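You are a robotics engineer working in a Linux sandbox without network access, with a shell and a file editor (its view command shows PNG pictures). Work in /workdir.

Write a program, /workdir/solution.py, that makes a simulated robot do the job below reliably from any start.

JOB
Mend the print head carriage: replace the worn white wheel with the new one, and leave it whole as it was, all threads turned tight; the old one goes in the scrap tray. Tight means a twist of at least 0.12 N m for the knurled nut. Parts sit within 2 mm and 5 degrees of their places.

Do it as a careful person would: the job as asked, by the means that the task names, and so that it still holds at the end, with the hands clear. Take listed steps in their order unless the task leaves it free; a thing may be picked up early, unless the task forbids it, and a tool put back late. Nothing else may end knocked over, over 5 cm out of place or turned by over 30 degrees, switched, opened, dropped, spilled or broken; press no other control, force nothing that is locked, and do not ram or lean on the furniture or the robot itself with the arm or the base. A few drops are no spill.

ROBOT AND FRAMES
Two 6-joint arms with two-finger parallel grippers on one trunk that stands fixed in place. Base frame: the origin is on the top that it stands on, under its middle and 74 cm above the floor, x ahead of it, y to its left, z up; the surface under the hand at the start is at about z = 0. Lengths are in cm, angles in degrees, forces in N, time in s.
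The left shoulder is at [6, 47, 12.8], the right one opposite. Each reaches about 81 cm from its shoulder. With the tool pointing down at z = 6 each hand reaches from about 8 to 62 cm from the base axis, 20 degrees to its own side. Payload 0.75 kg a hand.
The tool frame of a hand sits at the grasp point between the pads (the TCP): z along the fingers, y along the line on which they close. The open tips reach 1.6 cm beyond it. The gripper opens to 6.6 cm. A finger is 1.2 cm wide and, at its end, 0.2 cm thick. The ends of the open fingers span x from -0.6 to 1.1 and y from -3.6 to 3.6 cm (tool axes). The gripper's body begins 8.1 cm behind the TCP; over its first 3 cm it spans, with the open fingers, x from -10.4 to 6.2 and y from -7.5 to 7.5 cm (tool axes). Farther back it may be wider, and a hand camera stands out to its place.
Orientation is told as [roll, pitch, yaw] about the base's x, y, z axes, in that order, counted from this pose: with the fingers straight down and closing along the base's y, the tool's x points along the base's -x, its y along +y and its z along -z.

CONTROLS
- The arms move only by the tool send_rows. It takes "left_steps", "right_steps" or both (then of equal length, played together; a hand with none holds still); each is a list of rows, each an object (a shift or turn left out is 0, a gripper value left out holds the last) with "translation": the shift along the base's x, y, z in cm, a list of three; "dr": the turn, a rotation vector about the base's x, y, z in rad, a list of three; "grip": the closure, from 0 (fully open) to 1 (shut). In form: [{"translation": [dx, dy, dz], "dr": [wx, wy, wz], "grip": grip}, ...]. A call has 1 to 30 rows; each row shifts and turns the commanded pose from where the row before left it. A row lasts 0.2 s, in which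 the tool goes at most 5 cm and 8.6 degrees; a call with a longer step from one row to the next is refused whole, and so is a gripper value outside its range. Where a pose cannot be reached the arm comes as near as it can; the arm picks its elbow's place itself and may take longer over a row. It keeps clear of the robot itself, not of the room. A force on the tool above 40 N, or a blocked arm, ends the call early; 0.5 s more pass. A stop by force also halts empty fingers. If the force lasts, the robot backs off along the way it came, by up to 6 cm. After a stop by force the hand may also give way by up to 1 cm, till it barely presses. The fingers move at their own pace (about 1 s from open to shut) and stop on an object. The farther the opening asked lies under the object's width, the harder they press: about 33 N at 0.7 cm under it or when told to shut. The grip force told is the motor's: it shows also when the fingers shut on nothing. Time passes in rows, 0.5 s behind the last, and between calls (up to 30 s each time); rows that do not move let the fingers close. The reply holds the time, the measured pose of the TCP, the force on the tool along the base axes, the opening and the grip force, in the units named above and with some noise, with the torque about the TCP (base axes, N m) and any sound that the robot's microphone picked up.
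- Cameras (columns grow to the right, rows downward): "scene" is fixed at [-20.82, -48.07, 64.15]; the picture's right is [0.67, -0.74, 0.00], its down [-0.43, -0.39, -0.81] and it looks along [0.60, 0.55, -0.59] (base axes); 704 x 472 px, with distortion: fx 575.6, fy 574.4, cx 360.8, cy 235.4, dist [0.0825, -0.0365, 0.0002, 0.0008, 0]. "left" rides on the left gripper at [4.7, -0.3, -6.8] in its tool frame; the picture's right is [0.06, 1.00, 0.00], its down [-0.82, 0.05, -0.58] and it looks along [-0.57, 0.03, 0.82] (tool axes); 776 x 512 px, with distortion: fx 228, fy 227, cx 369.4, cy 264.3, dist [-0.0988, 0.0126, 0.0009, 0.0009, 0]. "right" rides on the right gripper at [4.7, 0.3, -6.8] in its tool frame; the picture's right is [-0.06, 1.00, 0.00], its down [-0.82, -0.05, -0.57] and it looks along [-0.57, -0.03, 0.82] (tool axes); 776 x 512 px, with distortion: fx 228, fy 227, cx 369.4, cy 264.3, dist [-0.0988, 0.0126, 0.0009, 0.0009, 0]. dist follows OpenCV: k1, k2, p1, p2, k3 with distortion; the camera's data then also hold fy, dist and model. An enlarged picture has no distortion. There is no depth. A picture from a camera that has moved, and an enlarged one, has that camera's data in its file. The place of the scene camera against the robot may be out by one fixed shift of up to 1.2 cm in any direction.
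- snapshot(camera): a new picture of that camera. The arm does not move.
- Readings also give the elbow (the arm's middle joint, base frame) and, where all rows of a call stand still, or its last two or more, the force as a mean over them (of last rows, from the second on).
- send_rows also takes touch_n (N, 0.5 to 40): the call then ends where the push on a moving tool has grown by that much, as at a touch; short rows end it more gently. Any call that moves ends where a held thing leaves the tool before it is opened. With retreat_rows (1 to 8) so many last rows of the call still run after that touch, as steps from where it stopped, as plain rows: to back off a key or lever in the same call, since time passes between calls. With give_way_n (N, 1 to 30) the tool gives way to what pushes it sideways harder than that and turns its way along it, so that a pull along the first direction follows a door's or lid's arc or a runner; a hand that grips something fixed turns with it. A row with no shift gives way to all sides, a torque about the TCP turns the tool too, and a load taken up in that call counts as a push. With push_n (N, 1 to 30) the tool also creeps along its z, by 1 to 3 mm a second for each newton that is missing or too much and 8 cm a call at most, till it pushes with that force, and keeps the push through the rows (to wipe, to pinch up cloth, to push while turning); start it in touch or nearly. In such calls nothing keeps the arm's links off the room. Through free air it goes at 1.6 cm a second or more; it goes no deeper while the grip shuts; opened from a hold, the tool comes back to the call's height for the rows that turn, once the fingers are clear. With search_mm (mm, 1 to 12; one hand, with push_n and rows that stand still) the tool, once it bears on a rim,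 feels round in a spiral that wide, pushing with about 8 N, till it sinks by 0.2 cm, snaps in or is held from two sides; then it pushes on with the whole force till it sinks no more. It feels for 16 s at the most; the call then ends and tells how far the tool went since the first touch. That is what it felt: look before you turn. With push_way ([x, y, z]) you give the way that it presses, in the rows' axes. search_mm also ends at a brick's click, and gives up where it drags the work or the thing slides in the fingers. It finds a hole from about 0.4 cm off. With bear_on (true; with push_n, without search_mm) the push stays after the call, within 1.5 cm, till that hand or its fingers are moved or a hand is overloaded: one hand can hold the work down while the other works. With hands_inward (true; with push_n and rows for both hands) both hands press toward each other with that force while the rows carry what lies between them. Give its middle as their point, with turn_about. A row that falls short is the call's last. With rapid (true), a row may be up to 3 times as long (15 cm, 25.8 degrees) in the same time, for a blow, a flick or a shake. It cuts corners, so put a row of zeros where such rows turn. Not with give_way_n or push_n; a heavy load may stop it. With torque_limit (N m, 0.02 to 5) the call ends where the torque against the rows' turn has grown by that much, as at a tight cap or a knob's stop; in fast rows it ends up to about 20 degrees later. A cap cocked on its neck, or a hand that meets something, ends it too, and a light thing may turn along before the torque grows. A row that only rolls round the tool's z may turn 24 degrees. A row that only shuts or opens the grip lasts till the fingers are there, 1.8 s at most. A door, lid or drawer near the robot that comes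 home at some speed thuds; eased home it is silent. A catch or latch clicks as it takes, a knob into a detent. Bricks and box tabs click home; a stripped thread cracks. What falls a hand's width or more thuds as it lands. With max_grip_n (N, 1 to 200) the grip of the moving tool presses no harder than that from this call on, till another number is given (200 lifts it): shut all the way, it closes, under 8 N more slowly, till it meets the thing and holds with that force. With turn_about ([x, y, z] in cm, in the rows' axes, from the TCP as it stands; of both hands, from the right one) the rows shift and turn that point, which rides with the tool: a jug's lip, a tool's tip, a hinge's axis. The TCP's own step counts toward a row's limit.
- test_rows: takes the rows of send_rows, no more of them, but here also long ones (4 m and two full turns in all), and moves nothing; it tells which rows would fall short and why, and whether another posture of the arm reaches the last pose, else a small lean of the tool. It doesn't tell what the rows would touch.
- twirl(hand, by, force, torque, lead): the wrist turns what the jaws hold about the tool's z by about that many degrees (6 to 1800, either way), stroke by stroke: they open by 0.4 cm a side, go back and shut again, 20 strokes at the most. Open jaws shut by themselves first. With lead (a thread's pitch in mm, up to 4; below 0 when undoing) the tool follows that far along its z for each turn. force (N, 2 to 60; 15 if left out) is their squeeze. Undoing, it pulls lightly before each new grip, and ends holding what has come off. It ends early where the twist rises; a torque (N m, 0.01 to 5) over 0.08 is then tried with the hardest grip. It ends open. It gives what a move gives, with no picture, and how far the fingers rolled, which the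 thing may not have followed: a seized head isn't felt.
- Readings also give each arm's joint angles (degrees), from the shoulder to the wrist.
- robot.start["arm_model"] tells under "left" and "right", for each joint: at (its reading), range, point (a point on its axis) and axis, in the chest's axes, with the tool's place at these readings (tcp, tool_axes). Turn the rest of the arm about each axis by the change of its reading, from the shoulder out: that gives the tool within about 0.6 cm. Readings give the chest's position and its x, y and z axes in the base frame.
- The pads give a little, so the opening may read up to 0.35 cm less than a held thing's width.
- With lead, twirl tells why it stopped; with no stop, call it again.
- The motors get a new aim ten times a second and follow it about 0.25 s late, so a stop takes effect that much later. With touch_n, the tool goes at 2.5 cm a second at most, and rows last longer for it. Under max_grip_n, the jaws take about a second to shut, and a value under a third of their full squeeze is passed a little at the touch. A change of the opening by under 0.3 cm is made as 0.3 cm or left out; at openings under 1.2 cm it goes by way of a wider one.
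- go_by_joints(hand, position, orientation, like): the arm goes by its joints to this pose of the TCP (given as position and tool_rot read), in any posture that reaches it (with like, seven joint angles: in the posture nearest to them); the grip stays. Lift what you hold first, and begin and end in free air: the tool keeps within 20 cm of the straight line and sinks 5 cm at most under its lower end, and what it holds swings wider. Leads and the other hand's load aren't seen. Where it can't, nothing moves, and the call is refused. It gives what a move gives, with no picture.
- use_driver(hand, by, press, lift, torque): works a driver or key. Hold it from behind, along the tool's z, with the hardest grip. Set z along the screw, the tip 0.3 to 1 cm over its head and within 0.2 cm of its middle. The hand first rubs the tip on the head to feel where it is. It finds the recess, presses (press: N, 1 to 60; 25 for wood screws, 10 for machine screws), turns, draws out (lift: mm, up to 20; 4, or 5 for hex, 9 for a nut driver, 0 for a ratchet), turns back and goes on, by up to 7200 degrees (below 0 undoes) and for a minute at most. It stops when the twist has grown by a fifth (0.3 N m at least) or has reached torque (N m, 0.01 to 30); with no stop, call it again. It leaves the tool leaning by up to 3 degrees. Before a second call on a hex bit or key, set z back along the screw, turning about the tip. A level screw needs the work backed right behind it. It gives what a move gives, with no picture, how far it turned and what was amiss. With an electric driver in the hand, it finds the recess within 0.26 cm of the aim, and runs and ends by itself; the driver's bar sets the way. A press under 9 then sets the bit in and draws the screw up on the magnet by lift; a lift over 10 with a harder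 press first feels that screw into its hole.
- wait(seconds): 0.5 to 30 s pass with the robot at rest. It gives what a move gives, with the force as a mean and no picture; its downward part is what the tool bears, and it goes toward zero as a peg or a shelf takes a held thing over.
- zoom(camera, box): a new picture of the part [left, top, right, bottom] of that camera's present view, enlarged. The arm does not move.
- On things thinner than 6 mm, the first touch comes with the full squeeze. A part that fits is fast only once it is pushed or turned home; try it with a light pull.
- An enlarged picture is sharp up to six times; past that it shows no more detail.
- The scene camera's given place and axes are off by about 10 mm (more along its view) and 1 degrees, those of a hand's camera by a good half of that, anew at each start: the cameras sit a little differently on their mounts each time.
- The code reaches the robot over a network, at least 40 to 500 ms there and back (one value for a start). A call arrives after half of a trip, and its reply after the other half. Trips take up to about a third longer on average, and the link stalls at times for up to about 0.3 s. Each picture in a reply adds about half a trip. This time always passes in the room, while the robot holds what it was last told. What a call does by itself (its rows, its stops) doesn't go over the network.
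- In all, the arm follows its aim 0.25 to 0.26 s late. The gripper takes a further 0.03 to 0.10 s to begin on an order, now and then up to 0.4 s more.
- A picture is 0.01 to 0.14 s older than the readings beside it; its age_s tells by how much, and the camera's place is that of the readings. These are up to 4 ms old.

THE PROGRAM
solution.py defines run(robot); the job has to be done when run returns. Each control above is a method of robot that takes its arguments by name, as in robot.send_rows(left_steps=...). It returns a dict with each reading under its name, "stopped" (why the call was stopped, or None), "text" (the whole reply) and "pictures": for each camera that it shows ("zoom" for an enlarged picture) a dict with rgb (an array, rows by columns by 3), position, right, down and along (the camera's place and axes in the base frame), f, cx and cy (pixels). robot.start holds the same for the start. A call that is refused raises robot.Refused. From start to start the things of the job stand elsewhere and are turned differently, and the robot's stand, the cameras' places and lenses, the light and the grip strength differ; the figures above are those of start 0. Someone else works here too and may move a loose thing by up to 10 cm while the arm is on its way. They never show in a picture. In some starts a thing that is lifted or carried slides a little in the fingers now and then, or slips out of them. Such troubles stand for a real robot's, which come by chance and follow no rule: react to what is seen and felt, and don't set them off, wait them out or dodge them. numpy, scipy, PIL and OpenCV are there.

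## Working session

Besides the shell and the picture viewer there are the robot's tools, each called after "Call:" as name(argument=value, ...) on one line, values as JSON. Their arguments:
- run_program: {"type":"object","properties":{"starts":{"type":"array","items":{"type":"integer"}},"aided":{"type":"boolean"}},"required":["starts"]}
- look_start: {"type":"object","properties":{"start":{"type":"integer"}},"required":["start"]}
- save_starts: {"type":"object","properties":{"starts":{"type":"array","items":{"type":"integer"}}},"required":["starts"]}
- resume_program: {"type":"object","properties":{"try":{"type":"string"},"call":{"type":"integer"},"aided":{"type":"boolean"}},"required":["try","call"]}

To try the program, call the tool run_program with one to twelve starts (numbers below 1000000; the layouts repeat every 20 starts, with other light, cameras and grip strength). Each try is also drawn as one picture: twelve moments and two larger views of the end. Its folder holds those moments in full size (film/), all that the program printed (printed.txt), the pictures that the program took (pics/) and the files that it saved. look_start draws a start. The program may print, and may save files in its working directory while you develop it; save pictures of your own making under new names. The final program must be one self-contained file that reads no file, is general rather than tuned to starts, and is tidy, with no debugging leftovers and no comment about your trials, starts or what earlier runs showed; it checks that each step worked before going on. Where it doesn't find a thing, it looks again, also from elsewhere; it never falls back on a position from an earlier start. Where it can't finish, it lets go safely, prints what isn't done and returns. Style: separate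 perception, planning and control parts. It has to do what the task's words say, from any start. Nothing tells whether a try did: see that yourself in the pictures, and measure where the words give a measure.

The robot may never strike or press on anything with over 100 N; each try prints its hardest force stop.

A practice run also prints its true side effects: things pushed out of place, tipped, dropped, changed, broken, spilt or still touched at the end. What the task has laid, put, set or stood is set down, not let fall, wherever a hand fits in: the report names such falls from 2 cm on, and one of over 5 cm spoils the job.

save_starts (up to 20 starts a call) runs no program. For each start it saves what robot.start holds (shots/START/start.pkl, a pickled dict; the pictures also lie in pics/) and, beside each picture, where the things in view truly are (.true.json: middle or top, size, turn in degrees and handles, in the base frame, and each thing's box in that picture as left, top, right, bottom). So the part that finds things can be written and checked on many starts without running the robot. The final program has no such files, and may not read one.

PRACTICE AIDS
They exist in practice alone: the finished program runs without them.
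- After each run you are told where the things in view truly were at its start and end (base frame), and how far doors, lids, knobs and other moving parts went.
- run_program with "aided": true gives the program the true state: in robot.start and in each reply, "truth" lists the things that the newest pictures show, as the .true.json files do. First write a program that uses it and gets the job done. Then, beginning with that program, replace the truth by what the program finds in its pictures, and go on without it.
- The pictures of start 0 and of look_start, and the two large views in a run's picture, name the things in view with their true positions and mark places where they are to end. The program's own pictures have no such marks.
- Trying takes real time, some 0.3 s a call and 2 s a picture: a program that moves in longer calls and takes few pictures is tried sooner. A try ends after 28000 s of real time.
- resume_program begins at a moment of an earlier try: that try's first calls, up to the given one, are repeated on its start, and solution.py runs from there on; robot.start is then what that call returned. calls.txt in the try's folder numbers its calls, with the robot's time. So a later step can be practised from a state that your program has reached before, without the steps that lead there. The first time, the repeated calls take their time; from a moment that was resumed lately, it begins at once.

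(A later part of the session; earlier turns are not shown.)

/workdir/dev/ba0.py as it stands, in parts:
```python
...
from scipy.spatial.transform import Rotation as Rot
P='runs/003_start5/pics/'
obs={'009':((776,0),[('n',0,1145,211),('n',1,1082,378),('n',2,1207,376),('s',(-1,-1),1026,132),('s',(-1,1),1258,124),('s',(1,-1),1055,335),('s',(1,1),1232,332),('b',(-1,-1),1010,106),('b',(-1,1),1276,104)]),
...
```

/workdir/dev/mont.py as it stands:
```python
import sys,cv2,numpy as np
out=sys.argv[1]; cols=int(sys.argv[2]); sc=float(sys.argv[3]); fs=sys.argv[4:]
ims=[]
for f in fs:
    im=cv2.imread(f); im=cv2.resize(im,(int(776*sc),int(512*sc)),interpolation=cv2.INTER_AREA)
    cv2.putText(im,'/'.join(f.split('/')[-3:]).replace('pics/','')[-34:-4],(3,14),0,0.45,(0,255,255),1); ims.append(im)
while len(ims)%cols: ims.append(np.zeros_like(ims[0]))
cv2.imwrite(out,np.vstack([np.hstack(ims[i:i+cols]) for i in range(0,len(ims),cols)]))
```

View /workdir/view/m.png

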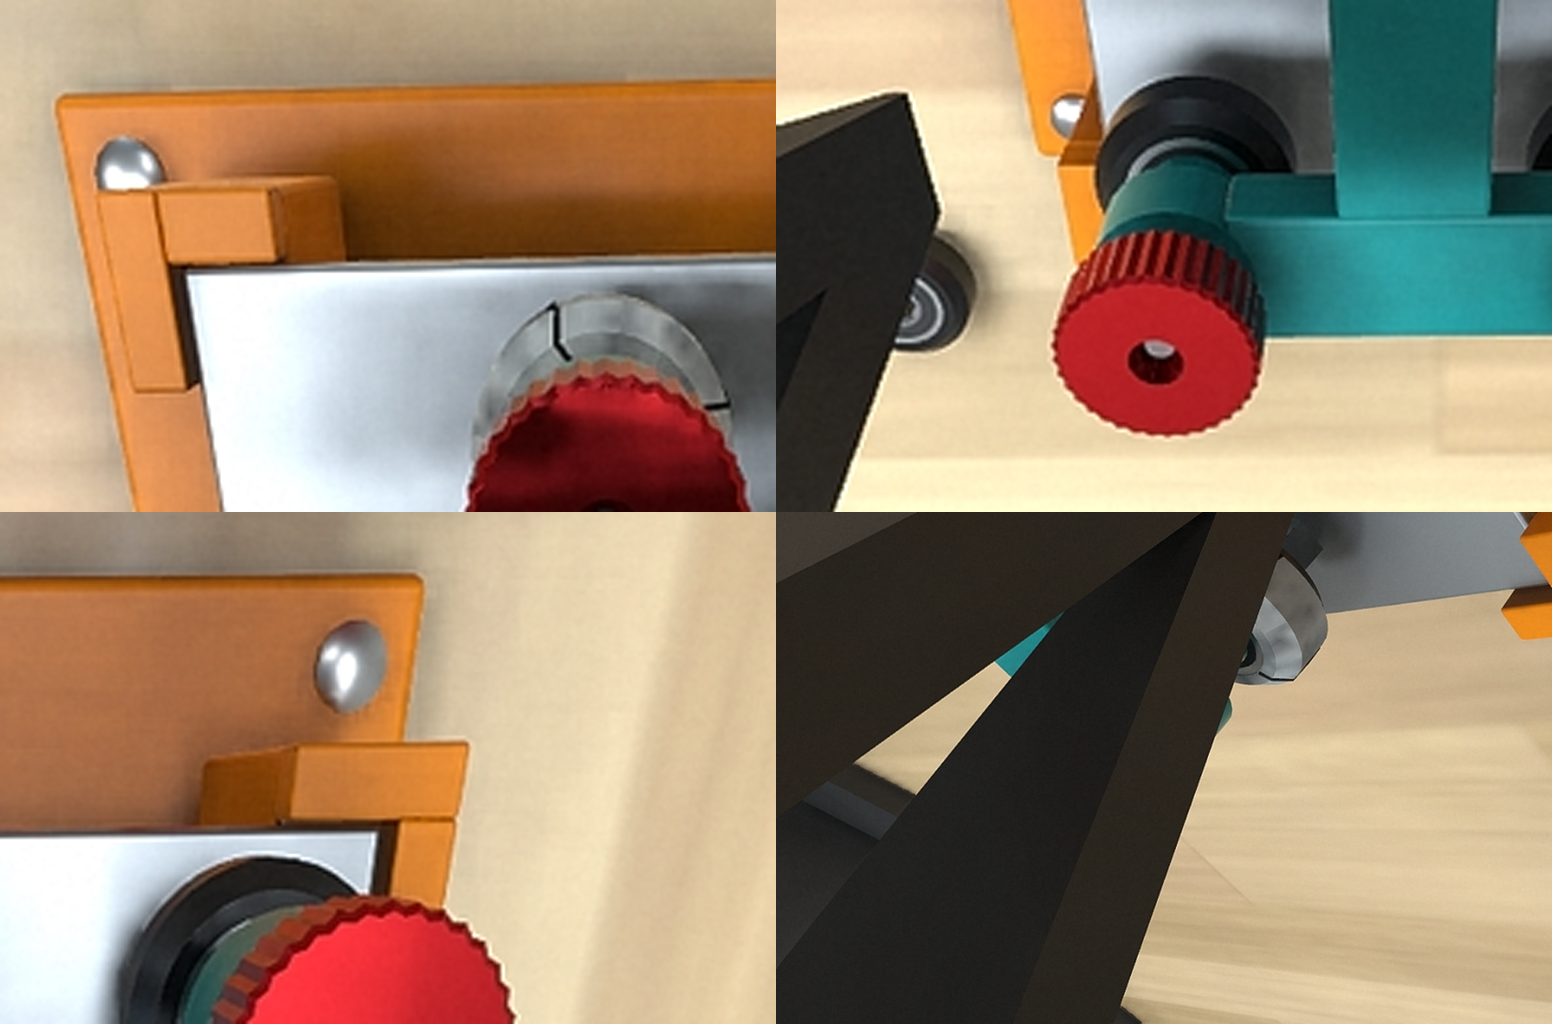

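```bash
cd /workdir; mkdir -p src; cat > src/00_head.py <<'E'
import cv2
import numpy as np
from scipy.spatial import ConvexHull
from scipy.spatial.transform import Rotation


# ----------------------------------------------------------------------------
# Geometry (lengths in cm; a pose is a 4 x 4 matrix)
# ----------------------------------------------------------------------------

def make_pose(position=(0, 0, 0), rotation=None):
    pose = np.eye(4)
    pose[:3, 3] = position
    if rotation is not None:
        pose[:3, :3] = rotation
    return pose


def turn(vector):
    """Rotation matrix of a rotation vector (rad)."""
    return cv2.Rodrigues(np.array(vector, float))[0]


def turn_vector(rotation):
    return Rotation.from_matrix(rotation).as_rotvec()


def about_z(degrees):
    return turn([0, 0, np.radians(degrees)])


def inverse(pose):
    return make_pose(-pose[:3, :3].T @ pose[:3, 3], pose[:3, :3].T)


def carry(pose, points):
    return np.asarray(points, float) @ pose[:3, :3].T + pose[:3, 3]


def length(vector):
    return float(np.linalg.norm(vector))


def wrap(degrees, period=360.0):
    return (degrees + period / 2) % period - period / 2


def heading(pose):
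    """Direction of a pose's x axis about the vertical, in degrees."""
    return float(np.degrees(np.arctan2(pose[1, 0], pose[0, 0])))


def lean(pose):
    """Angle between a pose's z axis and the vertical line, in degrees."""
    return float(np.degrees(np.arccos(min(1.0, abs(pose[2, 2])))))

E
cat > src/20_fit.py <<'E'

# ----------------------------------------------------------------------------
# Perception: pictures and model fitting
# ----------------------------------------------------------------------------

class View:
    """A picture without distortion; `read` is its camera's pose by the readings."""

    def __init__(self, picture):
        rgb, self.f = picture["rgb"], float(picture["f"])
        self.centre = np.array([picture["cx"], picture["cy"]], float)
        if picture.get("dist") is not None:
            cx, cy = self.centre
            lens = np.array([[self.f, 0, cx], [0, picture["fy"], cy], [0, 0, 1]])
            plain = np.array([[self.f, 0, cx], [0, self.f, cy], [0, 0, 1]])
            rgb = cv2.undistort(rgb, lens, np.array(picture["dist"], float), None, plain)
        self.rgb = rgb.astype(np.float32)
        self.size = np.array(rgb.shape[1::-1])
        axes = np.array([picture["right"], picture["down"], picture["along"]], float).T
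        self.read = make_pose(picture["position"], Rotation.from_matrix(axes).as_matrix())

    def pixels(self, points):
        """Pixels of points given in the camera's frame."""
        return self.centre + self.f * points[..., :2] / np.maximum(points[..., 2:], 1e-3)

    def rays(self, pixels):
        flat = (np.asarray(pixels, float) - self.centre) / self.f
        return np.concatenate([flat, np.ones_like(flat[..., :1])], axis=-1)

    def holds(self, pixels, margin=0):
        return np.all((pixels >= margin) & (pixels <= self.size - 1 - margin), axis=-1)

    def colours(self, pixels):
        grid = np.asarray(pixels, np.float32)
        return cv2.remap(self.rgb, grid[..., 0], grid[..., 1], cv2.INTER_LINEAR,
                         borderMode=cv2.BORDER_REPLICATE)


def tint(rgb):
    """Redness, yellowness and a damped brightness of colours."""
    rgb = np.asarray(rgb, np.float32) + 6.0
    total = rgb.sum(axis=-1)
    return np.stack([(rgb[..., 0] - rgb[..., 1]) / total, (rgb[..., 1] - rgb[..., 2]) / total,
                     0.1 * np.log(total)], axis=-1)


PAINT_TINTS = tint([PAINT_COLOURS[paint] for paint in range(len(PAINT_COLOURS))])


class Stage:
    """Solids posed in a camera's frame; `bodies` is a list of (solids, pose)."""

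    def __init__(self, view, bodies):
        self.view, self.items = view, []
        for index, (solids, pose) in enumerate(bodies):
            for solid in solids:
                corners = carry(pose, solid.corners)
                if corners[:, 2].min() > 0.3:
                    self.items.append((index, solid, pose, view.pixels(corners)))

    def cast(self, pixels):
        """Paint and depth of what the model shows at these pixels."""
        paint, depth = np.full(len(pixels), TABLE), np.full(len(pixels), np.inf)
        rays = self.view.rays(pixels)
        for _, solid, pose, flat in self.items:
            low, high = flat.min(axis=0), flat.max(axis=0)
            near = np.flatnonzero((pixels[:, 0] >= low[0]) & (pixels[:, 0] <= high[0])
                                  & (pixels[:, 1] >= low[1]) & (pixels[:, 1] <= high[1]))
            if not len(near):
                continue
            normals = solid.faces[:, :3] @ pose[:3, :3].T
            slope = rays[near] @ normals.T
            slope[slope == 0] = 1e-12
            reach = (normals @ pose[:3, 3] - solid.faces[:, 3]) / slope
            enter = np.where(slope < 0, reach, -np.inf).max(axis=1)
            leave = np.where(slope > 0, reach, np.inf).min(axis=1)
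            hit = (enter < leave) & (enter < depth[near])
            paint[near[hit]], depth[near[hit]] = solid.paint, enter[hit]
        return paint, depth

    def outline(self, spacing, clear):
        """Visible points on the solids' outlines where two paints meet.

        Gives body index, point in the camera's frame, outward normal in the
        picture, and the paints inside and outside."""
        found = []
        for index, solid, pose, flat in self.items:
            if not solid.traced:
                continue
            ring = cv2.convexHull(flat.astype(np.float32), returnPoints=False)[:, 0]
            ring = np.append(ring, ring[0])
            steps = np.diff(flat[ring], axis=0)
            spans = np.linalg.norm(steps, axis=1) + 1e-9
            ends = np.cumsum(spans)
            at = np.arange(spacing / 2, min(ends[-1], 6000), spacing)
            side = np.searchsorted(ends, at)
            share = (1 - (ends[side] - at) / spans[side])[:, None]
            corners = carry(pose, solid.corners)
            points = corners[ring[side]] * (1 - share) + corners[ring[side + 1]] * share
            normals = steps[side][:, ::-1] * [1, -1] / spans[side, None]
            found.append((np.full(len(at), index), points, normals, np.full(len(at), solid.paint)))
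            #DEV
            found[-1] += (np.array([(id(solid), a, b, s) for a, b, s in zip(ring[side], ring[side + 1], share[:, 0])], float).reshape(-1, 4),)
            #END
        if not found:
            return None
        columns = [np.concatenate(column) for column in zip(*found)]
        shown = self.view.holds(self.view.pixels(columns[1]), clear + 2)
        body, points, normals, inner = [column[shown] for column in columns[:4]]
        offsets = np.array([-clear, -0.6, 0.6, clear])[:, None, None]
        probes = self.view.pixels(points) + offsets * normals
        paint, depth = [a.reshape(4, -1) for a in self.cast(probes.reshape(-1, 2))]
        good = ((paint[0] == inner) & (paint[1] == inner) & (paint[2] == paint[3])
                & (paint[2] != inner) & (paint[2] != UNKNOWN)
                & (np.abs(depth[1] - points[:, 2]) < 0.5) & (depth[2] > points[:, 2] - 0.1))
        #DEV
        self.source = columns[4][shown][good]
        #END
        return body[good], points[good], normals[good], inner[good], paint[2][good]


def find_edges(view, pixels, normals, inner, outer, reach):
    """Offsets along the normals to the nearest change between the two paints, and their weights."""
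    width = 3
    along = np.arange(-reach - width - 1, reach + width + 2)
    lines = pixels[:, None] + along[None, :, None] * normals[:, None]
    tangents = (normals[:, ::-1] * [1, -1])[:, None]
    rgb = sum(view.colours(lines + side * tangents) for side in (-1.5, 0, 1.5)) / 3
    wanted = PAINT_TINTS[inner] - PAINT_TINTS[outer]
    contrast = np.linalg.norm(wanted, axis=1)
    level = np.einsum("nlc,nc->nl", tint(rgb), wanted / contrast[:, None] ** 2)
    spots = np.arange(width + 1, len(along) - width - 1)
    step = sum(level[:, spots - k] - level[:, spots + k] for k in range(1, width + 1)) / width
    favour = 1 - 0.35 * (along[spots] / (reach + 1.0)) ** 2
    best = np.argmax(np.minimum(step, 0.6 + 0.3 * step) * favour, axis=1)
    rows = np.arange(len(pixels))
    strength = step[rows, best]
    window = rgb[rows[:, None], spots[best][:, None] + np.arange(-width - 1, width + 2)]
    change = window[:, :2].mean(axis=1) - window[:, -2:].mean(axis=1)
    slope = np.maximum(np.einsum("nlc,nc->nl", -np.diff(window, axis=1), change), 0) ** 2 + 1e-9
    middles = np.arange(-width - 0.5, width + 1)
    offsets = along[spots][best] + slope @ middles / slope.sum(axis=1)
    weights = np.clip((strength - 0.2) / 0.3, 0, 1)
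    return offsets, weights * view.holds(pixels + offsets[:, None] * normals, width)

E
cat > dev/model0.py <<'E'
TABLE, ORANGE, TEAL, RED, METAL, BLACK, UNKNOWN = range(7)
PAINT_COLOURS = {TABLE: (180, 150, 110), ORANGE: (195, 110, 25), TEAL: (20, 115, 115), RED: (165, 25, 35),
                 METAL: (140, 143, 148), BLACK: (30, 30, 32), UNKNOWN: (100, 100, 100)}
class Solid:
    def __init__(self, corners, paint, traced=True):
        self.corners, self.paint, self.traced = np.array(corners, float), paint, traced
        self._f=None
    @property
    def faces(self):
        if self._f is None: self._f = np.unique(np.round(ConvexHull(self.corners).equations, 6), axis=0)
        return self._f
def block(xs, ys, zs, paint, traced=True):
    return Solid([(x, y, z) for x in xs for y in ys for z in zs], paint, traced)
def drum(profile, paint, at=(0, 0), traced=True, sides=32):
    angles = np.arange(sides) * 2 * np.pi / sides
    return Solid([(at[0] + r * np.cos(a), at[1] + r * np.sin(a), z) for r, z in profile for a in angles], paint, traced)
E
cat > dev/lib.py <<'E'
import json,sys,os
from PIL import Image
for f in ('src/00_head.py','dev/model0.py','src/20_fit.py'): exec(open('/workdir/'+f).read())
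np.set_printoptions(precision=3,suppress=True,linewidth=160)
def load(f):
    p=json.load(open(f+'.json')); p['rgb']=np.array(Image.open(f+'.png').convert('RGB')); return View(p)
E
cat > dev/ba1.py <<'E'
exec(open('dev/lib.py').read())
import pickle
from scipy.optimize import least_squares
G=dict(bx=5.65,by=6.05,bt=0.5,px=4.95,py=4.55,pix=3.3,piy=2.9,gix=4.45,giy=4.05,gz=5.2,qx=4.4,qy=4.0,q0=4.6,q1=4.9,
  wr=1.2,wc=0.25,wf=0.97,sr=0.55,br=0.9,bz0=7.2,bz1=8.3,aw=0.6,az0=7.3,az1=8.2,cw=0.6,cy=1.8,ax=-2.15,nr=1.02,nz=8.85,nt=9.8,kr=0.6)
STUDS=[(-3,0),(3,-2.6),(3,2.6)]
def build(g):
    g=type('G',(),g); S=[block((-g.bx,g.bx),(-g.by,g.by),(0,g.bt),ORANGE)]
    for a in(-1,1):
        for b in(-1,1):
            S+=[block((a*g.pix,a*g.px),(b*g.piy,b*g.py),(g.bt,g.q0),ORANGE),block((a*g.gix,a*g.px),(b*g.piy,b*g.py),(g.q0,g.gz),ORANGE),block((a*g.pix,a*g.px),(b*g.giy,b*g.py),(g.q0,g.gz),ORANGE)]
    S+=[block((-g.qx,g.qx),(-g.qy,g.qy),(g.q0,g.q1),METAL),block((-4.4,3),(-2.3,2.3),(1.1,g.q0),UNKNOWN,False)]
    for i,s in enumerate(STUDS):
        S+=[drum([(g.wf,5.5),(g.wr,5.5+g.wc),(g.wr,6.5-g.wc),(g.wf,6.5)],BLACK if i else UNKNOWN,s,i>0),drum([(g.sr,6.5),(g.sr,g.bz0)],TEAL,s),drum([(g.br,g.bz0),(g.br,g.bz1)],TEAL,s),
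           drum([(g.kr,8.35),(g.kr,g.nz)],RED,s),drum([(g.nr,g.nz),(g.nr,g.nt)],RED,s)]
    S+=[block((g.ax,3),(-g.aw,g.aw),(g.az0,g.az1),TEAL),block((3-g.cw,3+g.cw),(-g.cy,g.cy),(g.az0,g.az1),TEAL)]
    return S
def track(v,T,S,reaches):
    for reach in reaches:
        st=Stage(v,[(S,T)]); b,X,n,i,o=st.outline(4,2.5)
        px=v.pixels(X); off,w=find_edges(v,px,n,i,o,reach)
        c=X.mean(0); g=np.c_[n,-(n*X[:,:2]).sum(1)/X[:,2]]*v.f/X[:,2:]
        J=np.c_[g,np.cross(X-c,g)]; d=np.zeros(6)
        for k in range(8):
            r=off-J@d; ww=w/(1+(r/max(0.6,reach*0.5*0.7**k))**2)
            d=np.linalg.solve((J.T*ww)@J+np.eye(6),(J.T*ww)@off)
        T=make_pose(c+d[:3],turn(d[3:]))@make_pose(-c)@T
    return T,st,px,n,off,w
def draw(v,px,n,off,w):
    im=cv2.resize(v.rgb.astype(np.uint8)[:,:,::-1],None,fx=2,fy=2,interpolation=cv2.INTER_CUBIC)
    for p,m,o,ww in zip(px,n,off,w):
        a=tuple(np.round((p+.5)*2-.5).astype(int)); b=tuple(np.round((p+m*o+.5)*2-.5).astype(int))
        cv2.line(im,a,b,(255,0,255),1); cv2.circle(im,a,1,(0,255,0) if ww>.3 else (255,0,0),-1)
    return im
if __name__=='__main__':
    P='runs/003_start5/pics/'
    names=['009','012','016','019','023','027','032','035','004','006']
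    V=[load(P+k+'_zoom') for k in names]; Ts=[]
    S=build(G)
    for k,v in zip(names,V):
        C=v.read.copy(); C[0,3]-=24
        if k not in('004','006'): C[:3,:3]=turn(np.radians([-.5,-3.2,2.5]))@C[:3,:3]; C[:3,3]+=[-.4,.6,.6]
        else: C[:3,:3]=turn(np.radians([1.02,-1.21,.62]))@C[:3,:3]; C[:3,3]+=[2.96,-4.7,-5.55]; 
        Ts.append(track(v,inverse(C),S,[25,20,15,10,6,4])[0])
    keys=list(G); x0=np.array([G[k] for k in keys]); g0=x0.copy()
    for it in range(5):
        S=build(dict(zip(keys,x0))); ids={id(s):i for i,s in enumerate(S)}
        dS=[[ (b.corners-a.corners)/.01 for a,b in zip(S,build(dict(zip(keys,x0+.01*e))))] for e in np.eye(len(keys))]
        rows=[];rhs=[];ws=[];cs=[]
        for j,v in enumerate(V):
            Ts[j]=track(v,Ts[j],S,[4])[0]
            st=Stage(v,[(S,Ts[j])]); b,X,n,i,o=st.outline(3,2.0); px=v.pixels(X); off,w=find_edges(v,px,n,i,o,7 if it<3 else 3)
            c=X.mean(0); cs.append(c); g=np.c_[n,-(n*X[:,:2]).sum(1)/X[:,2]]*v.f/X[:,2:]
            J=np.zeros((len(X),len(keys)+6*len(V))); J[:,len(keys)+6*j:len(keys)+6*j+6]=np.c_[g,np.cross(X-c,g)]
            gb=g@Ts[j][:3,:3]
            for m,(sid,a,bb,s) in enumerate(st.source):
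                si=ids[int(sid)]
                J[m,:len(keys)]=[gb[m]@(d[si][int(a)]*(1-s)+d[si][int(bb)]*s) for d in dS]
            rows.append(J);rhs.append(off);ws.append(w)
            if it==4: cv2.imwrite(f'view/f{j}.png',draw(v,px,n,off,w)); print(names[j],len(X),np.mean((abs(off)<1)&(w>.3)).round(2))
        J=np.vstack(rows);off=np.concatenate(rhs);w=np.concatenate(ws); d=np.zeros(J.shape[1])
        pr=np.r_[np.ones(len(keys))*30,np.ones(6*len(V))*.1]; pr[keys.index('nt')]=1e6
        for k in range(10):
            ww=w/(1+((off-J@d)/max(.6,3*.7**k))**2); H=(J.T*ww)@J+np.diag(pr)
            d=np.linalg.solve(H,(J.T*ww)@off+pr*np.r_[g0-x0,np.zeros(6*len(V))])
        x0+=d[:len(keys)]
        for j in range(len(V)):
            e=d[len(keys)+6*j:][:6]; Ts[j]=make_pose(cs[j]+e[:3],turn(e[3:]))@make_pose(-cs[j])@Ts[j]
    sd=np.sqrt(np.diag(np.linalg.inv(H)))
    print(', '.join(f'{k}={a:.3f}({s:.3f})' for k,a,s in zip(keys,x0,sd)))
    for k,v,T in zip(names,V,Ts):
        C=inverse(T); print(k,C[:3,3]+[24,0,0]-v.read[:3,3],np.degrees(turn_vector(C[:3,:3]@v.read[:3,:3].T)))
E
time python3 dev/ba1.py; python3 dev/mont.py view/m.png 2 1 view/f{1,2,3,6,7,9}.png
```

```text
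009 750 0.91
012 946 0.9
016 912 0.88
019 992 0.9
023 950 0.83
027 973 0.83
032 1112 0.56
035 1147 0.54
004 851 0.87
006 866 0.81
bx=5.797(0.004), by=6.192(0.004), bt=0.434(0.010), px=5.009(0.003), py=4.602(0.003), pix=3.448(0.006), piy=3.030(0.006), gix=4.477(0.007), giy=4.072(0.005), gz=5.023(0.005), qx=4.353(0.003), qy=3.943(0.002), q0=4.392(0.006), q1=4.758(0.006), wr=1.199(0.002), wc=0.236(0.006), wf=0.943(0.007), sr=0.513(0.005), br=0.906(0.002), bz0=7.363(0.006), bz1=8.378(0.009), aw=0.787(0.002), az0=7.417(0.004), az1=8.353(0.005), cw=0.787(0.003), cy=1.978(0.023), ax=-2.383(0.026), nr=1.026(0.001), nz=8.950(0.004), nt=9.798(0.001), kr=0.575(0.007)
009 [-0.327  0.702  0.508] [-0.609 -3.063  2.028]
012 [-0.342  0.64   0.506] [-0.59  -3.084  2.457]
016 [-0.423  0.688  0.614] [-0.324 -3.457  2.473]
019 [-0.468  0.536  0.789] [-0.306 -2.713  2.473]
023 [-0.512  0.559  0.871] [-0.225 -2.789  2.494]
027 [-0.461  0.714  0.622] [-0.288 -3.457  2.521]
032 [-0.422  0.734  1.137] [-0.365 -3.177  2.805]
035 [-0.457  0.125  1.016] [-0.403 -3.568  3.288]
004 [-0.714  0.216 -0.075] [ 0.975 -0.181 -0.397]
006 [-0.596  0.263 -0.251] [ 0.872 -0.192 -0.445]
real	0m12.279s
user	0m13.916s
sys	0m0.456s
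```

View /workdir/view/m.png

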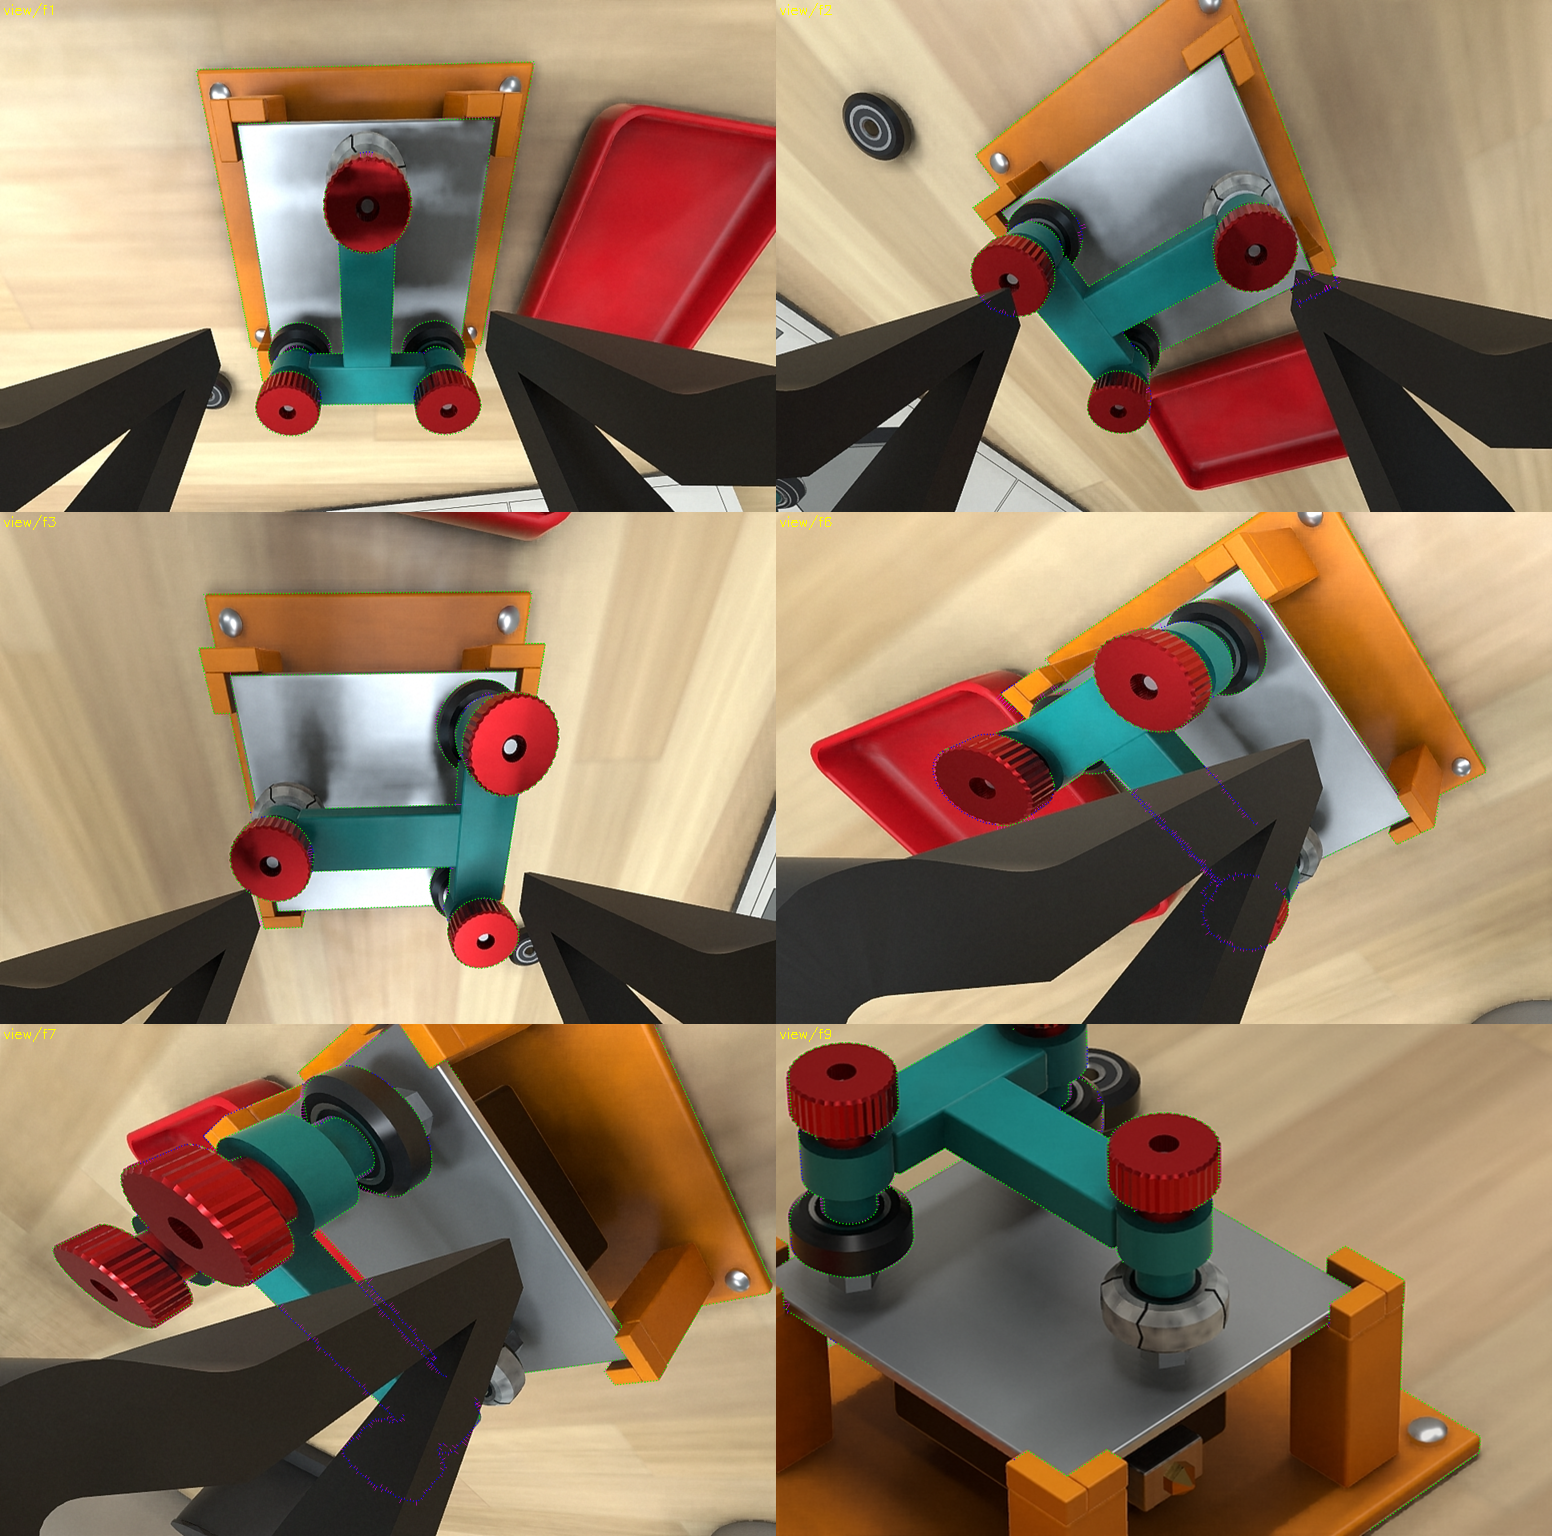

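```bash
cd /workdir; cat > dev/kin.py <<'E'
exec(open('dev/lib.py').read())
import pickle,re
for s in (0,5,7,12):
  d=pickle.load(open(f'shots/{s}/start.pkl','rb'))
  for h in('left','right'):
    m=d['arm_model'][h]; P=np.array(m['point']); 
    print(s,h,np.linalg.norm(np.diff(P,axis=0),axis=1),length(np.array(m['tcp'])-P[5]),np.array(m['tcp'])+d['chest position']-d[h+'_position'])
    p=d['pictures'][h]; T=make_pose(d[h+'_position'],Rotation.from_euler('xyz',d[h+'_tool_rot'],degrees=True).as_matrix()@np.diag([-1,1,-1]))
    print('    cam',(inverse(T)@View(p).read)[:3].T.ravel(), p['f'],p['cx'],p['cy'])
d=pickle.load(open(f'shots/5/start.pkl','rb')); m=d['arm_model']['right']
idx=[0,1,3,4,5,6]
def fk(q):
    T=np.eye(4); J=[]
    for k,j in enumerate(idx):
        a=np.array(m['axis'][j]);a/=length(a);p=np.array(m['point'][j])+d['chest position']
        J.append((T[:3,:3]@a,carry(T,p)))
        T=T@make_pose(p,turn(a*np.radians(q[k]-m['at'][j])))@make_pose(-p)
    T=T@make_pose(np.array(m['tcp'])+d['chest position'],Rotation.from_matrix(np.array(m['tool_axes']).T).as_matrix())
    return T,np.array([np.r_[np.cross(a,T[:3,3]-p),a] for a,p in J]).T
def ik(T,q):
    for i in range(8):
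        A,J=fk(q); q=q+np.degrees(np.linalg.solve(J,np.r_[T[:3,3]-A[:3,3],turn_vector(T[:3,:3]@A[:3,:3].T)]))
    return q
L=[l for l in open('runs/003_start5/printed.txt') if l.startswith('right [')]
prev=None
for l in L[12:60]:
    a=[np.array([float(x) for x in re.split('[ ,]+',g.strip())]) for g in re.findall(r'\[([^\]]*)\]',l)]
    q0=a[5][idx]
    qc=ik(make_pose(a[0],about_z(64.1)@np.diag([-1,1,-1])),q0); qm=ik(make_pose(a[2],Rotation.from_euler('xyz',a[3],degrees=True).as_matrix()@np.diag([-1,1,-1])),q0)
    if prev is not None: print(np.round(qc-qm,2),np.round(qm-prev,2))
    else: print(qm-q0)
    prev=qm
E
python3 dev/kin.py
```

```text
0 left [ 4.8    0.    30.584 19.999 10.003 10.482] 19.973076878638405 [ 0.01 -0.02 -0.03]
    cam [ 0.059  0.998 -0.    -0.817  0.048 -0.575 -0.574  0.034  0.818  4.72  -0.304 -6.808] 228.0 369.4 264.3
0 right [ 4.8    0.    30.591 20.001  9.995 10.472] 19.972866594457585 [ 0.   -0.03  0.  ]
    cam [-0.06   0.998  0.002 -0.817 -0.048 -0.575 -0.574 -0.036  0.818  4.766  0.248 -6.857] 228.0 369.4 264.3
5 left [ 4.8    0.    30.591 20.004  9.996 10.472] 19.974388601406552 [ 0.01  0.01 -0.02]
    cam [ 0.059  0.998  0.001 -0.816  0.049 -0.576 -0.575  0.033  0.817  4.852 -0.298 -6.728] 228.0 369.4 264.3
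5 right [ 4.8    0.    30.587 19.998 10.002 10.483] 19.97466895845836 [0.01 0.02 0.01]
    cam [-0.062  0.998  0.001 -0.816 -0.05  -0.575 -0.574 -0.036  0.818  4.773  0.315 -6.87 ] 228.0 369.4 264.3
7 left [ 4.8    0.    30.589 20.004  9.994 10.472] 19.97451125810091 [-0.01  0.   -0.01]
    cam [ 0.06   0.998  0.001 -0.816  0.049 -0.575 -0.574  0.033  0.818  4.92  -0.263 -6.517] 228.0 369.4 264.3
7 right [ 4.8    0.    30.592 19.996 10.004 10.472] 19.974068188528847 [-0.01 -0.02 -0.02]
    cam [-0.06   0.998  0.001 -0.817 -0.049 -0.575 -0.574 -0.035  0.818  4.686  0.334 -6.806] 228.0 369.4 264.3
12 left [ 4.8    0.    30.586 19.998  9.997 10.482] 19.974688983811486 [-0.02  0.    0.01]
    cam [ 0.061  0.998 -0.002 -0.817  0.049 -0.574 -0.573  0.037  0.819  4.744 -0.279 -6.8  ] 228.0 369.4 264.3
12 right [ 4.8    0.    30.587 20.003  9.998 10.473] 19.97485669535579 [-0.01 -0.01  0.01]
    cam [-0.059  0.998 -0.002 -0.817 -0.049 -0.574 -0.574 -0.032  0.819  4.783  0.335 -6.831] 228.0 369.4 264.3
[ 0.036  0.054  0.011  0.017  0.052 -0.016]
[ 0.4   0.36 -0.58 -1.01 -0.45  0.2 ] [-0.    0.12 -0.18 -0.    0.06 -0.  ]
[ 0.22  0.34 -0.61 -1.01 -0.4   0.03] [ 0.01  0.12 -0.14  0.    0.02  0.01]
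[ 0.11  0.38 -0.77 -1.01 -0.28 -0.09] [-0.05  0.07 -0.02 -0.   -0.05 -0.05]
[ 0.08  0.43 -0.78 -1.01 -0.32 -0.12] [-0.14  0.05 -0.16 -0.    0.11 -0.13]
[ 0.06  0.38 -0.83 -1.   -0.23 -0.13] [-0.15  0.16 -0.13 -0.   -0.03 -0.15]
[ 0.13  0.42 -0.97 -1.   -0.13 -0.06] [-0.23  0.07 -0.04 -0.   -0.03 -0.23]
[ 0.33  0.24 -0.5  -1.   -0.42  0.13] [-0.03  0.07 -0.29 -0.    0.22 -0.03]
[ 0.5   0.18 -0.4  -0.99 -0.36  0.3 ] [-0.   -0.05  0.08 -0.01 -0.13 -0.  ]
[ 0.65  0.06 -0.21 -0.97 -0.34  0.45] [ 0.01  0.01 -0.02 -0.01 -0.09  0.01]
[ 0.82 -0.05 -0.05 -0.97 -0.39  0.62] [-0.    0.    0.02  0.   -0.02 -0.  ]
[ 0.75 -0.17  0.1  -0.98 -0.41  0.55] [ 0.23  0.02  0.03  0.   -0.05  0.23]
[ 0.76 -0.26  0.1  -0.98 -0.31  0.47] [ 0.15 -0.01  0.17  0.   -0.16  0.25]
[ 0.74 -0.34  0.2  -0.98 -0.34  0.44] [ 0.19 -0.03  0.06  0.   -0.04  0.19]
[ 0.76 -0.48 -0.1  -0.81 -0.11  0.45] [ 0.14  0.04  0.47 -0.17 -0.29  0.16]
[ 0.69 -0.54 -0.14 -0.81 -0.    0.39] [ 0.24 -0.03  0.2   0.   -0.18  0.23]
[ 0.68 -0.55 -0.25 -0.83  0.02  0.37] [ 0.18 -0.09  0.27  0.02 -0.08  0.18]
[ 0.66 -0.71 -0.2  -0.85  0.03  0.36] [ 0.18  0.06  0.11  0.02 -0.07  0.18]
[ 0.73 -0.75 -0.29 -0.87  0.06  0.43] [ 0.1  -0.06  0.25  0.02 -0.1   0.1 ]
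[ 0.52 -0.63 -0.51 -0.87  0.16  0.22] [ 0.04 -0.02  0.06  0.   -0.04  0.04]
[ 0.3  -0.51 -0.66 -0.77  0.18 -0.  ] [ 0.05 -0.02 -0.   -0.1   0.04  0.06]
[ 0.14 -0.42 -0.78 -0.79  0.11 -0.17] [-0.01  0.   -0.04  0.02  0.14 -0.01]
[-0.02 -0.32 -0.91 -0.78  0.13 -0.22] [-0.01  0.   -0.04 -0.    0.04 -0.11]
[-0.01 -0.26 -0.89 -0.78  0.05 -0.22] [-0.17  0.04 -0.18 -0.    0.14 -0.17]
[-0.03 -0.21 -0.91 -0.78  0.02 -0.24] [-0.15  0.06 -0.15 -0.    0.1  -0.15]
[ 0.12  0.17 -1.31 -0.85  0.26 -0.19] [-0.09 -0.07 -0.12  0.07 -0.02  0.  ]
[ 0.14  0.52 -1.45 -0.79  0.44 -0.17] [ 0.03 -0.03 -0.4  -0.06  0.03  0.04]
[ 0.2   0.65 -1.35 -0.77  0.31 -0.11] [-0.01  0.2  -0.64 -0.02  0.34 -0.01]
[ 0.26  0.46 -1.09 -0.79  0.13 -0.06] [-0.01  0.51 -0.81  0.01  0.4  -0.  ]
[ 0.32  0.59 -1.2  -0.78  0.12 -0.01] [-0.    0.2  -0.43 -0.    0.23  0.  ]
[ 0.37  0.61 -1.46 -0.78  0.37  0.04] [-0.    0.32 -0.3   0.   -0.02 -0.  ]
[ 0.31  0.26 -0.84 -0.78  0.09  0.09] [ 0.    0.02 -0.07 -0.    0.05 -0.1 ]
[ 0.25 -0.1  -0.21 -0.77 -0.07 -0.08] [ 0.01  0.03 -0.08 -0.01 -0.06  0.11]
[ 0.23 -0.4  -0.38 -0.82  0.09 -0.09] [-0.03 -0.03  0.71  0.05 -0.38 -0.04]
[ 0.15 -0.7  -0.53 -0.76  0.23 -0.17] [ 0.02 -0.02  0.69 -0.05 -0.36  0.02]
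[ 0.11 -0.92 -0.34 -0.79  0.07 -0.2 ] [-0.01 -0.1   0.35  0.03 -0.05 -0.01]
[ 0.1  -0.9  -0.28 -0.79 -0.01 -0.21] [-0.04 -0.34  0.47 -0.   -0.13 -0.04]
[ 0.05 -1.11  0.04 -0.79 -0.13 -0.26] [-0.01 -0.11  0.2  -0.   -0.09 -0.01]
[ 0.01 -1.01 -0.11 -0.77  0.02 -0.2 ] [-0.01 -0.41  0.67 -0.02 -0.35 -0.12]
[ 0.   -0.98 -0.23 -0.79  0.01 -0.3 ] [-0.04 -0.35  0.64  0.02 -0.19  0.05]
[ 0.03 -1.09  0.05 -0.79 -0.16 -0.27] [-0.08 -0.2   0.23 -0.   -0.03 -0.08]
[ 0.14 -1.03 -0.11 -0.79 -0.06 -0.16] [-0.16 -0.37  0.67 -0.   -0.3  -0.17]
[ 0.09 -1.09  0.01 -0.79 -0.13 -0.21] [-0.01 -0.25  0.38  0.   -0.12 -0.01]
[ 0.15 -0.76 -0.52 -0.79  0.08 -0.15] [-0.   -0.02  0.03 -0.   -0.01 -0.  ]
[ 0.22 -0.39 -1.09 -0.8   0.18 -0.08] [-0.02 -0.06  0.06  0.01  0.1  -0.02]
[ 0.3  -0.14 -1.25 -0.78  0.18 -0.  ] [-0.02  0.06 -0.35 -0.02  0.19 -0.02]
[ 0.31  0.16 -1.33 -0.76  0.17  0.  ] [ 0.04  0.02 -0.44 -0.03  0.22  0.05]
[ 0.39  0.57 -1.41 -0.8   0.24  0.08] [-0.03 -0.1  -0.44  0.04  0.13 -0.03]
```

```bash
cd /workdir; cat > src/40_arm.py <<'E'

# ----------------------------------------------------------------------------
# Control: one arm
# ----------------------------------------------------------------------------

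POINTING_DOWN = np.diag([-1.0, 1.0, -1.0])


def tool_pose(position, yaw):
    """Pose of a tool that points straight down."""
    return make_pose(position, about_z(yaw) @ POINTING_DOWN)


def tool_yaw(pose):
    return wrap(heading(pose) + 180)


def gap_between(start, goal):
    """Shift and rotation vector that lead from one pose to another."""
    return np.r_[goal[:3, 3] - start[:3, 3], turn_vector(goal[:3, :3] @ start[:3, :3].T)]


class Kinematics:
    """The six turning joints of an arm, in the base frame; angles in degrees."""

    JOINTS = [0, 1, 3, 4, 5, 6]

    def __init__(self, start, side):
        model = start["arm_model"][side]
        chest = make_pose(start["chest position"], np.array(start["chest axes"], float).T)
        self.rest = np.array(model["at"], float)[self.JOINTS]
        self.limits = np.array(model["range"], float)[self.JOINTS]
        self.points = carry(chest, np.array(model["point"])[self.JOINTS])
        axes = np.array(model["axis"], float)[self.JOINTS] @ chest[:3, :3].T
        self.axes = axes / np.linalg.norm(axes, axis=1, keepdims=True)
        tool = chest[:3, :3] @ np.array(model["tool_axes"], float).T
        self.tool = make_pose(carry(chest, model["tcp"]), Rotation.from_matrix(tool).as_matrix())
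        self.shoulder = self.points[1]
        self.span = length(self.points[2] - self.points[1]) + length(self.points[4] - self.points[2])
        self.hand = length(self.tool[:3, 3] - self.points[4])

    def forward(self, joints):
        """Tool pose, and its change per degree of each joint."""
        pose, lines = np.eye(4), []
        for point, axis, angle in zip(self.points, self.axes, np.radians(joints - self.rest)):
            lines.append((carry(pose, point), pose[:3, :3] @ axis))
            pose = pose @ make_pose(point, turn(axis * angle)) @ make_pose(-point)
        pose = pose @ self.tool
        points, axes = np.array(lines).transpose(1, 0, 2)
        return pose, np.radians(np.c_[np.cross(axes, pose[:3, 3] - points), axes].T)

    def solve(self, pose, near):
        joints = np.array(near, float)
        scale = np.array([1, 1, 1, 20, 20, 20.0])
        for _ in range(40):
            now, slope = self.forward(joints)
            slope, gap = slope * scale[:, None], gap_between(now, pose) * scale
            step = np.linalg.solve(slope.T @ slope + 1e-5 * np.eye(6), slope.T @ gap)
            joints += step * min(1.0, 15 / max(np.abs(step).max(), 1e-9))
            if np.abs(step).max() < 1e-3:
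                break
        return joints

    def spare_reach(self, pose):
        """How far the arm is from being stretched out at this tool pose."""
        return self.span - length(pose[:3, 3] - self.hand * pose[:3, 2] - self.shoulder)

    def bearing(self, position):
        """Direction from the shoulder to a place: the tool's yaw with the wrist at its middle."""
        return float(np.degrees(np.arctan2(position[1] - self.shoulder[1], position[0] - self.shoulder[0])))

E
cat > dev/exp_head.py <<'E'
import pickle
class Log:
    def __init__(s,robot): s.r=robot; s.start=robot.start; s.Refused=robot.Refused; s.calls=[]; s.n=0
    def __getattr__(s,name):
        def f(**k):
            r=getattr(s.r,name)(**k); s.n+=1
            s.calls.append((s.n,name,k,{a:b for a,b in r.items() if a!='pictures'})); return r
        return f
    def save(s): pickle.dump(({a:b for a,b in s.start.items() if a!='pictures'},s.calls),open('log.pkl','wb'))
def rpose(r,h): return make_pose(r[h+'_position'],Rotation.from_euler('xyz',r[h+'_tool_rot'],degrees=True).as_matrix()@POINTING_DOWN)
def proj(p,X):
    d=np.array(X)-p['position']; z=d@p['along']; x,y=d@p['right']/z,d@p['down']/z
    r2=x*x+y*y; k=1+p['dist'][0]*r2+p['dist'][1]*r2*r2
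    return p['cx']+p['f']*x*k,p['cy']+p['f']*y*k
E
cat > dev/exp1.py <<'E'
def run(robot):
    robot=Log(robot)
    try: main(robot)
    finally: robot.save()
def main(robot):
    F=np.array([t['centre'] for t in robot.start['truth'] if t['name']=='wheel brace'][0])*[1,1,0]
    cmd={h:rpose(robot.start,h) for h in('left','right')}
    lens=robot.start['pictures']; mount={h:inverse(cmd[h])@View(lens[h]).read for h in cmd}; now=dict(cmd)
    def go(h,T,**k):
        g=gap_between(cmd[h],T)
        n=int(max(1,np.ceil(length(g[:3])/2.5),np.ceil(np.degrees(length(g[3:]))/8)))
        r=robot.send_rows(**{h+'_steps':[{'translation':list(g[:3]/n),'dr':list(g[3:]/n)}]*n+[{}]},**k)
        cmd[h]=T; now[h]=rpose(r,h)
        if r['stopped']: print(r['stopped'])
    def shot(h,X,half):
        C=now[h]@mount[h]; p=dict(lens[h],position=C[:3,3],right=C[:3,0],down=C[:3,1],along=C[:3,2])
        u,v=proj(p,X); H,W=p['rgb'].shape[:2]
        u=np.clip(u,half*1.5,W-half*1.5); v=np.clip(v,half,H-half)
        robot.zoom(camera=h,box=[int(u-half*1.5),int(v-half),int(u+half*1.5),int(v+half)])
    for h,o,s in(('right','left',-1),('left','right',1)):
        K=Kinematics(robot.start,h)
        go(o,tool_pose([28,-s*30,25],0))
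        P=F+[-1,s*1.0,13.0]
        go(h,tool_pose(P+[0,s*3,4],0))
        b=K.bearing(P)
        for y in (0,-70,-140,-70,0,70,140,70,0):
            go(h,tool_pose(P,b+y)); shot(h,F+[0,0,5],125)
        for d in ([.5,0,0],[1,0,0],[.3,0,0],[-.5,0,0],[0,0,0],[0,.8,0],[0,-.8,0],[0,0,0],[0,0,1.5],[0,0,0]):
            go(h,tool_pose(P+d,b)); shot(h,F+[0,0,5],125)
        go(h,tool_pose(P+[0,s*12,4],0))
        go(h,tool_pose([16,s*24,12],0))
        for g in (0,.4,.65,.85):
            robot.send_rows(**{h+'_steps':[{'grip':g},{},{}]}); shot(h,now[h][:3,3],{0:80,.4:60}.get(g,50))
        robot.send_rows(**{h+'_steps':[{'grip':0}]})
        go(h,tool_pose([28,s*30,25],0))
E
cat src/00_head.py dev/model0.py src/20_fit.py src/40_arm.py dev/exp_head.py dev/exp1.py > solution.py
```

```text
(no output)
```

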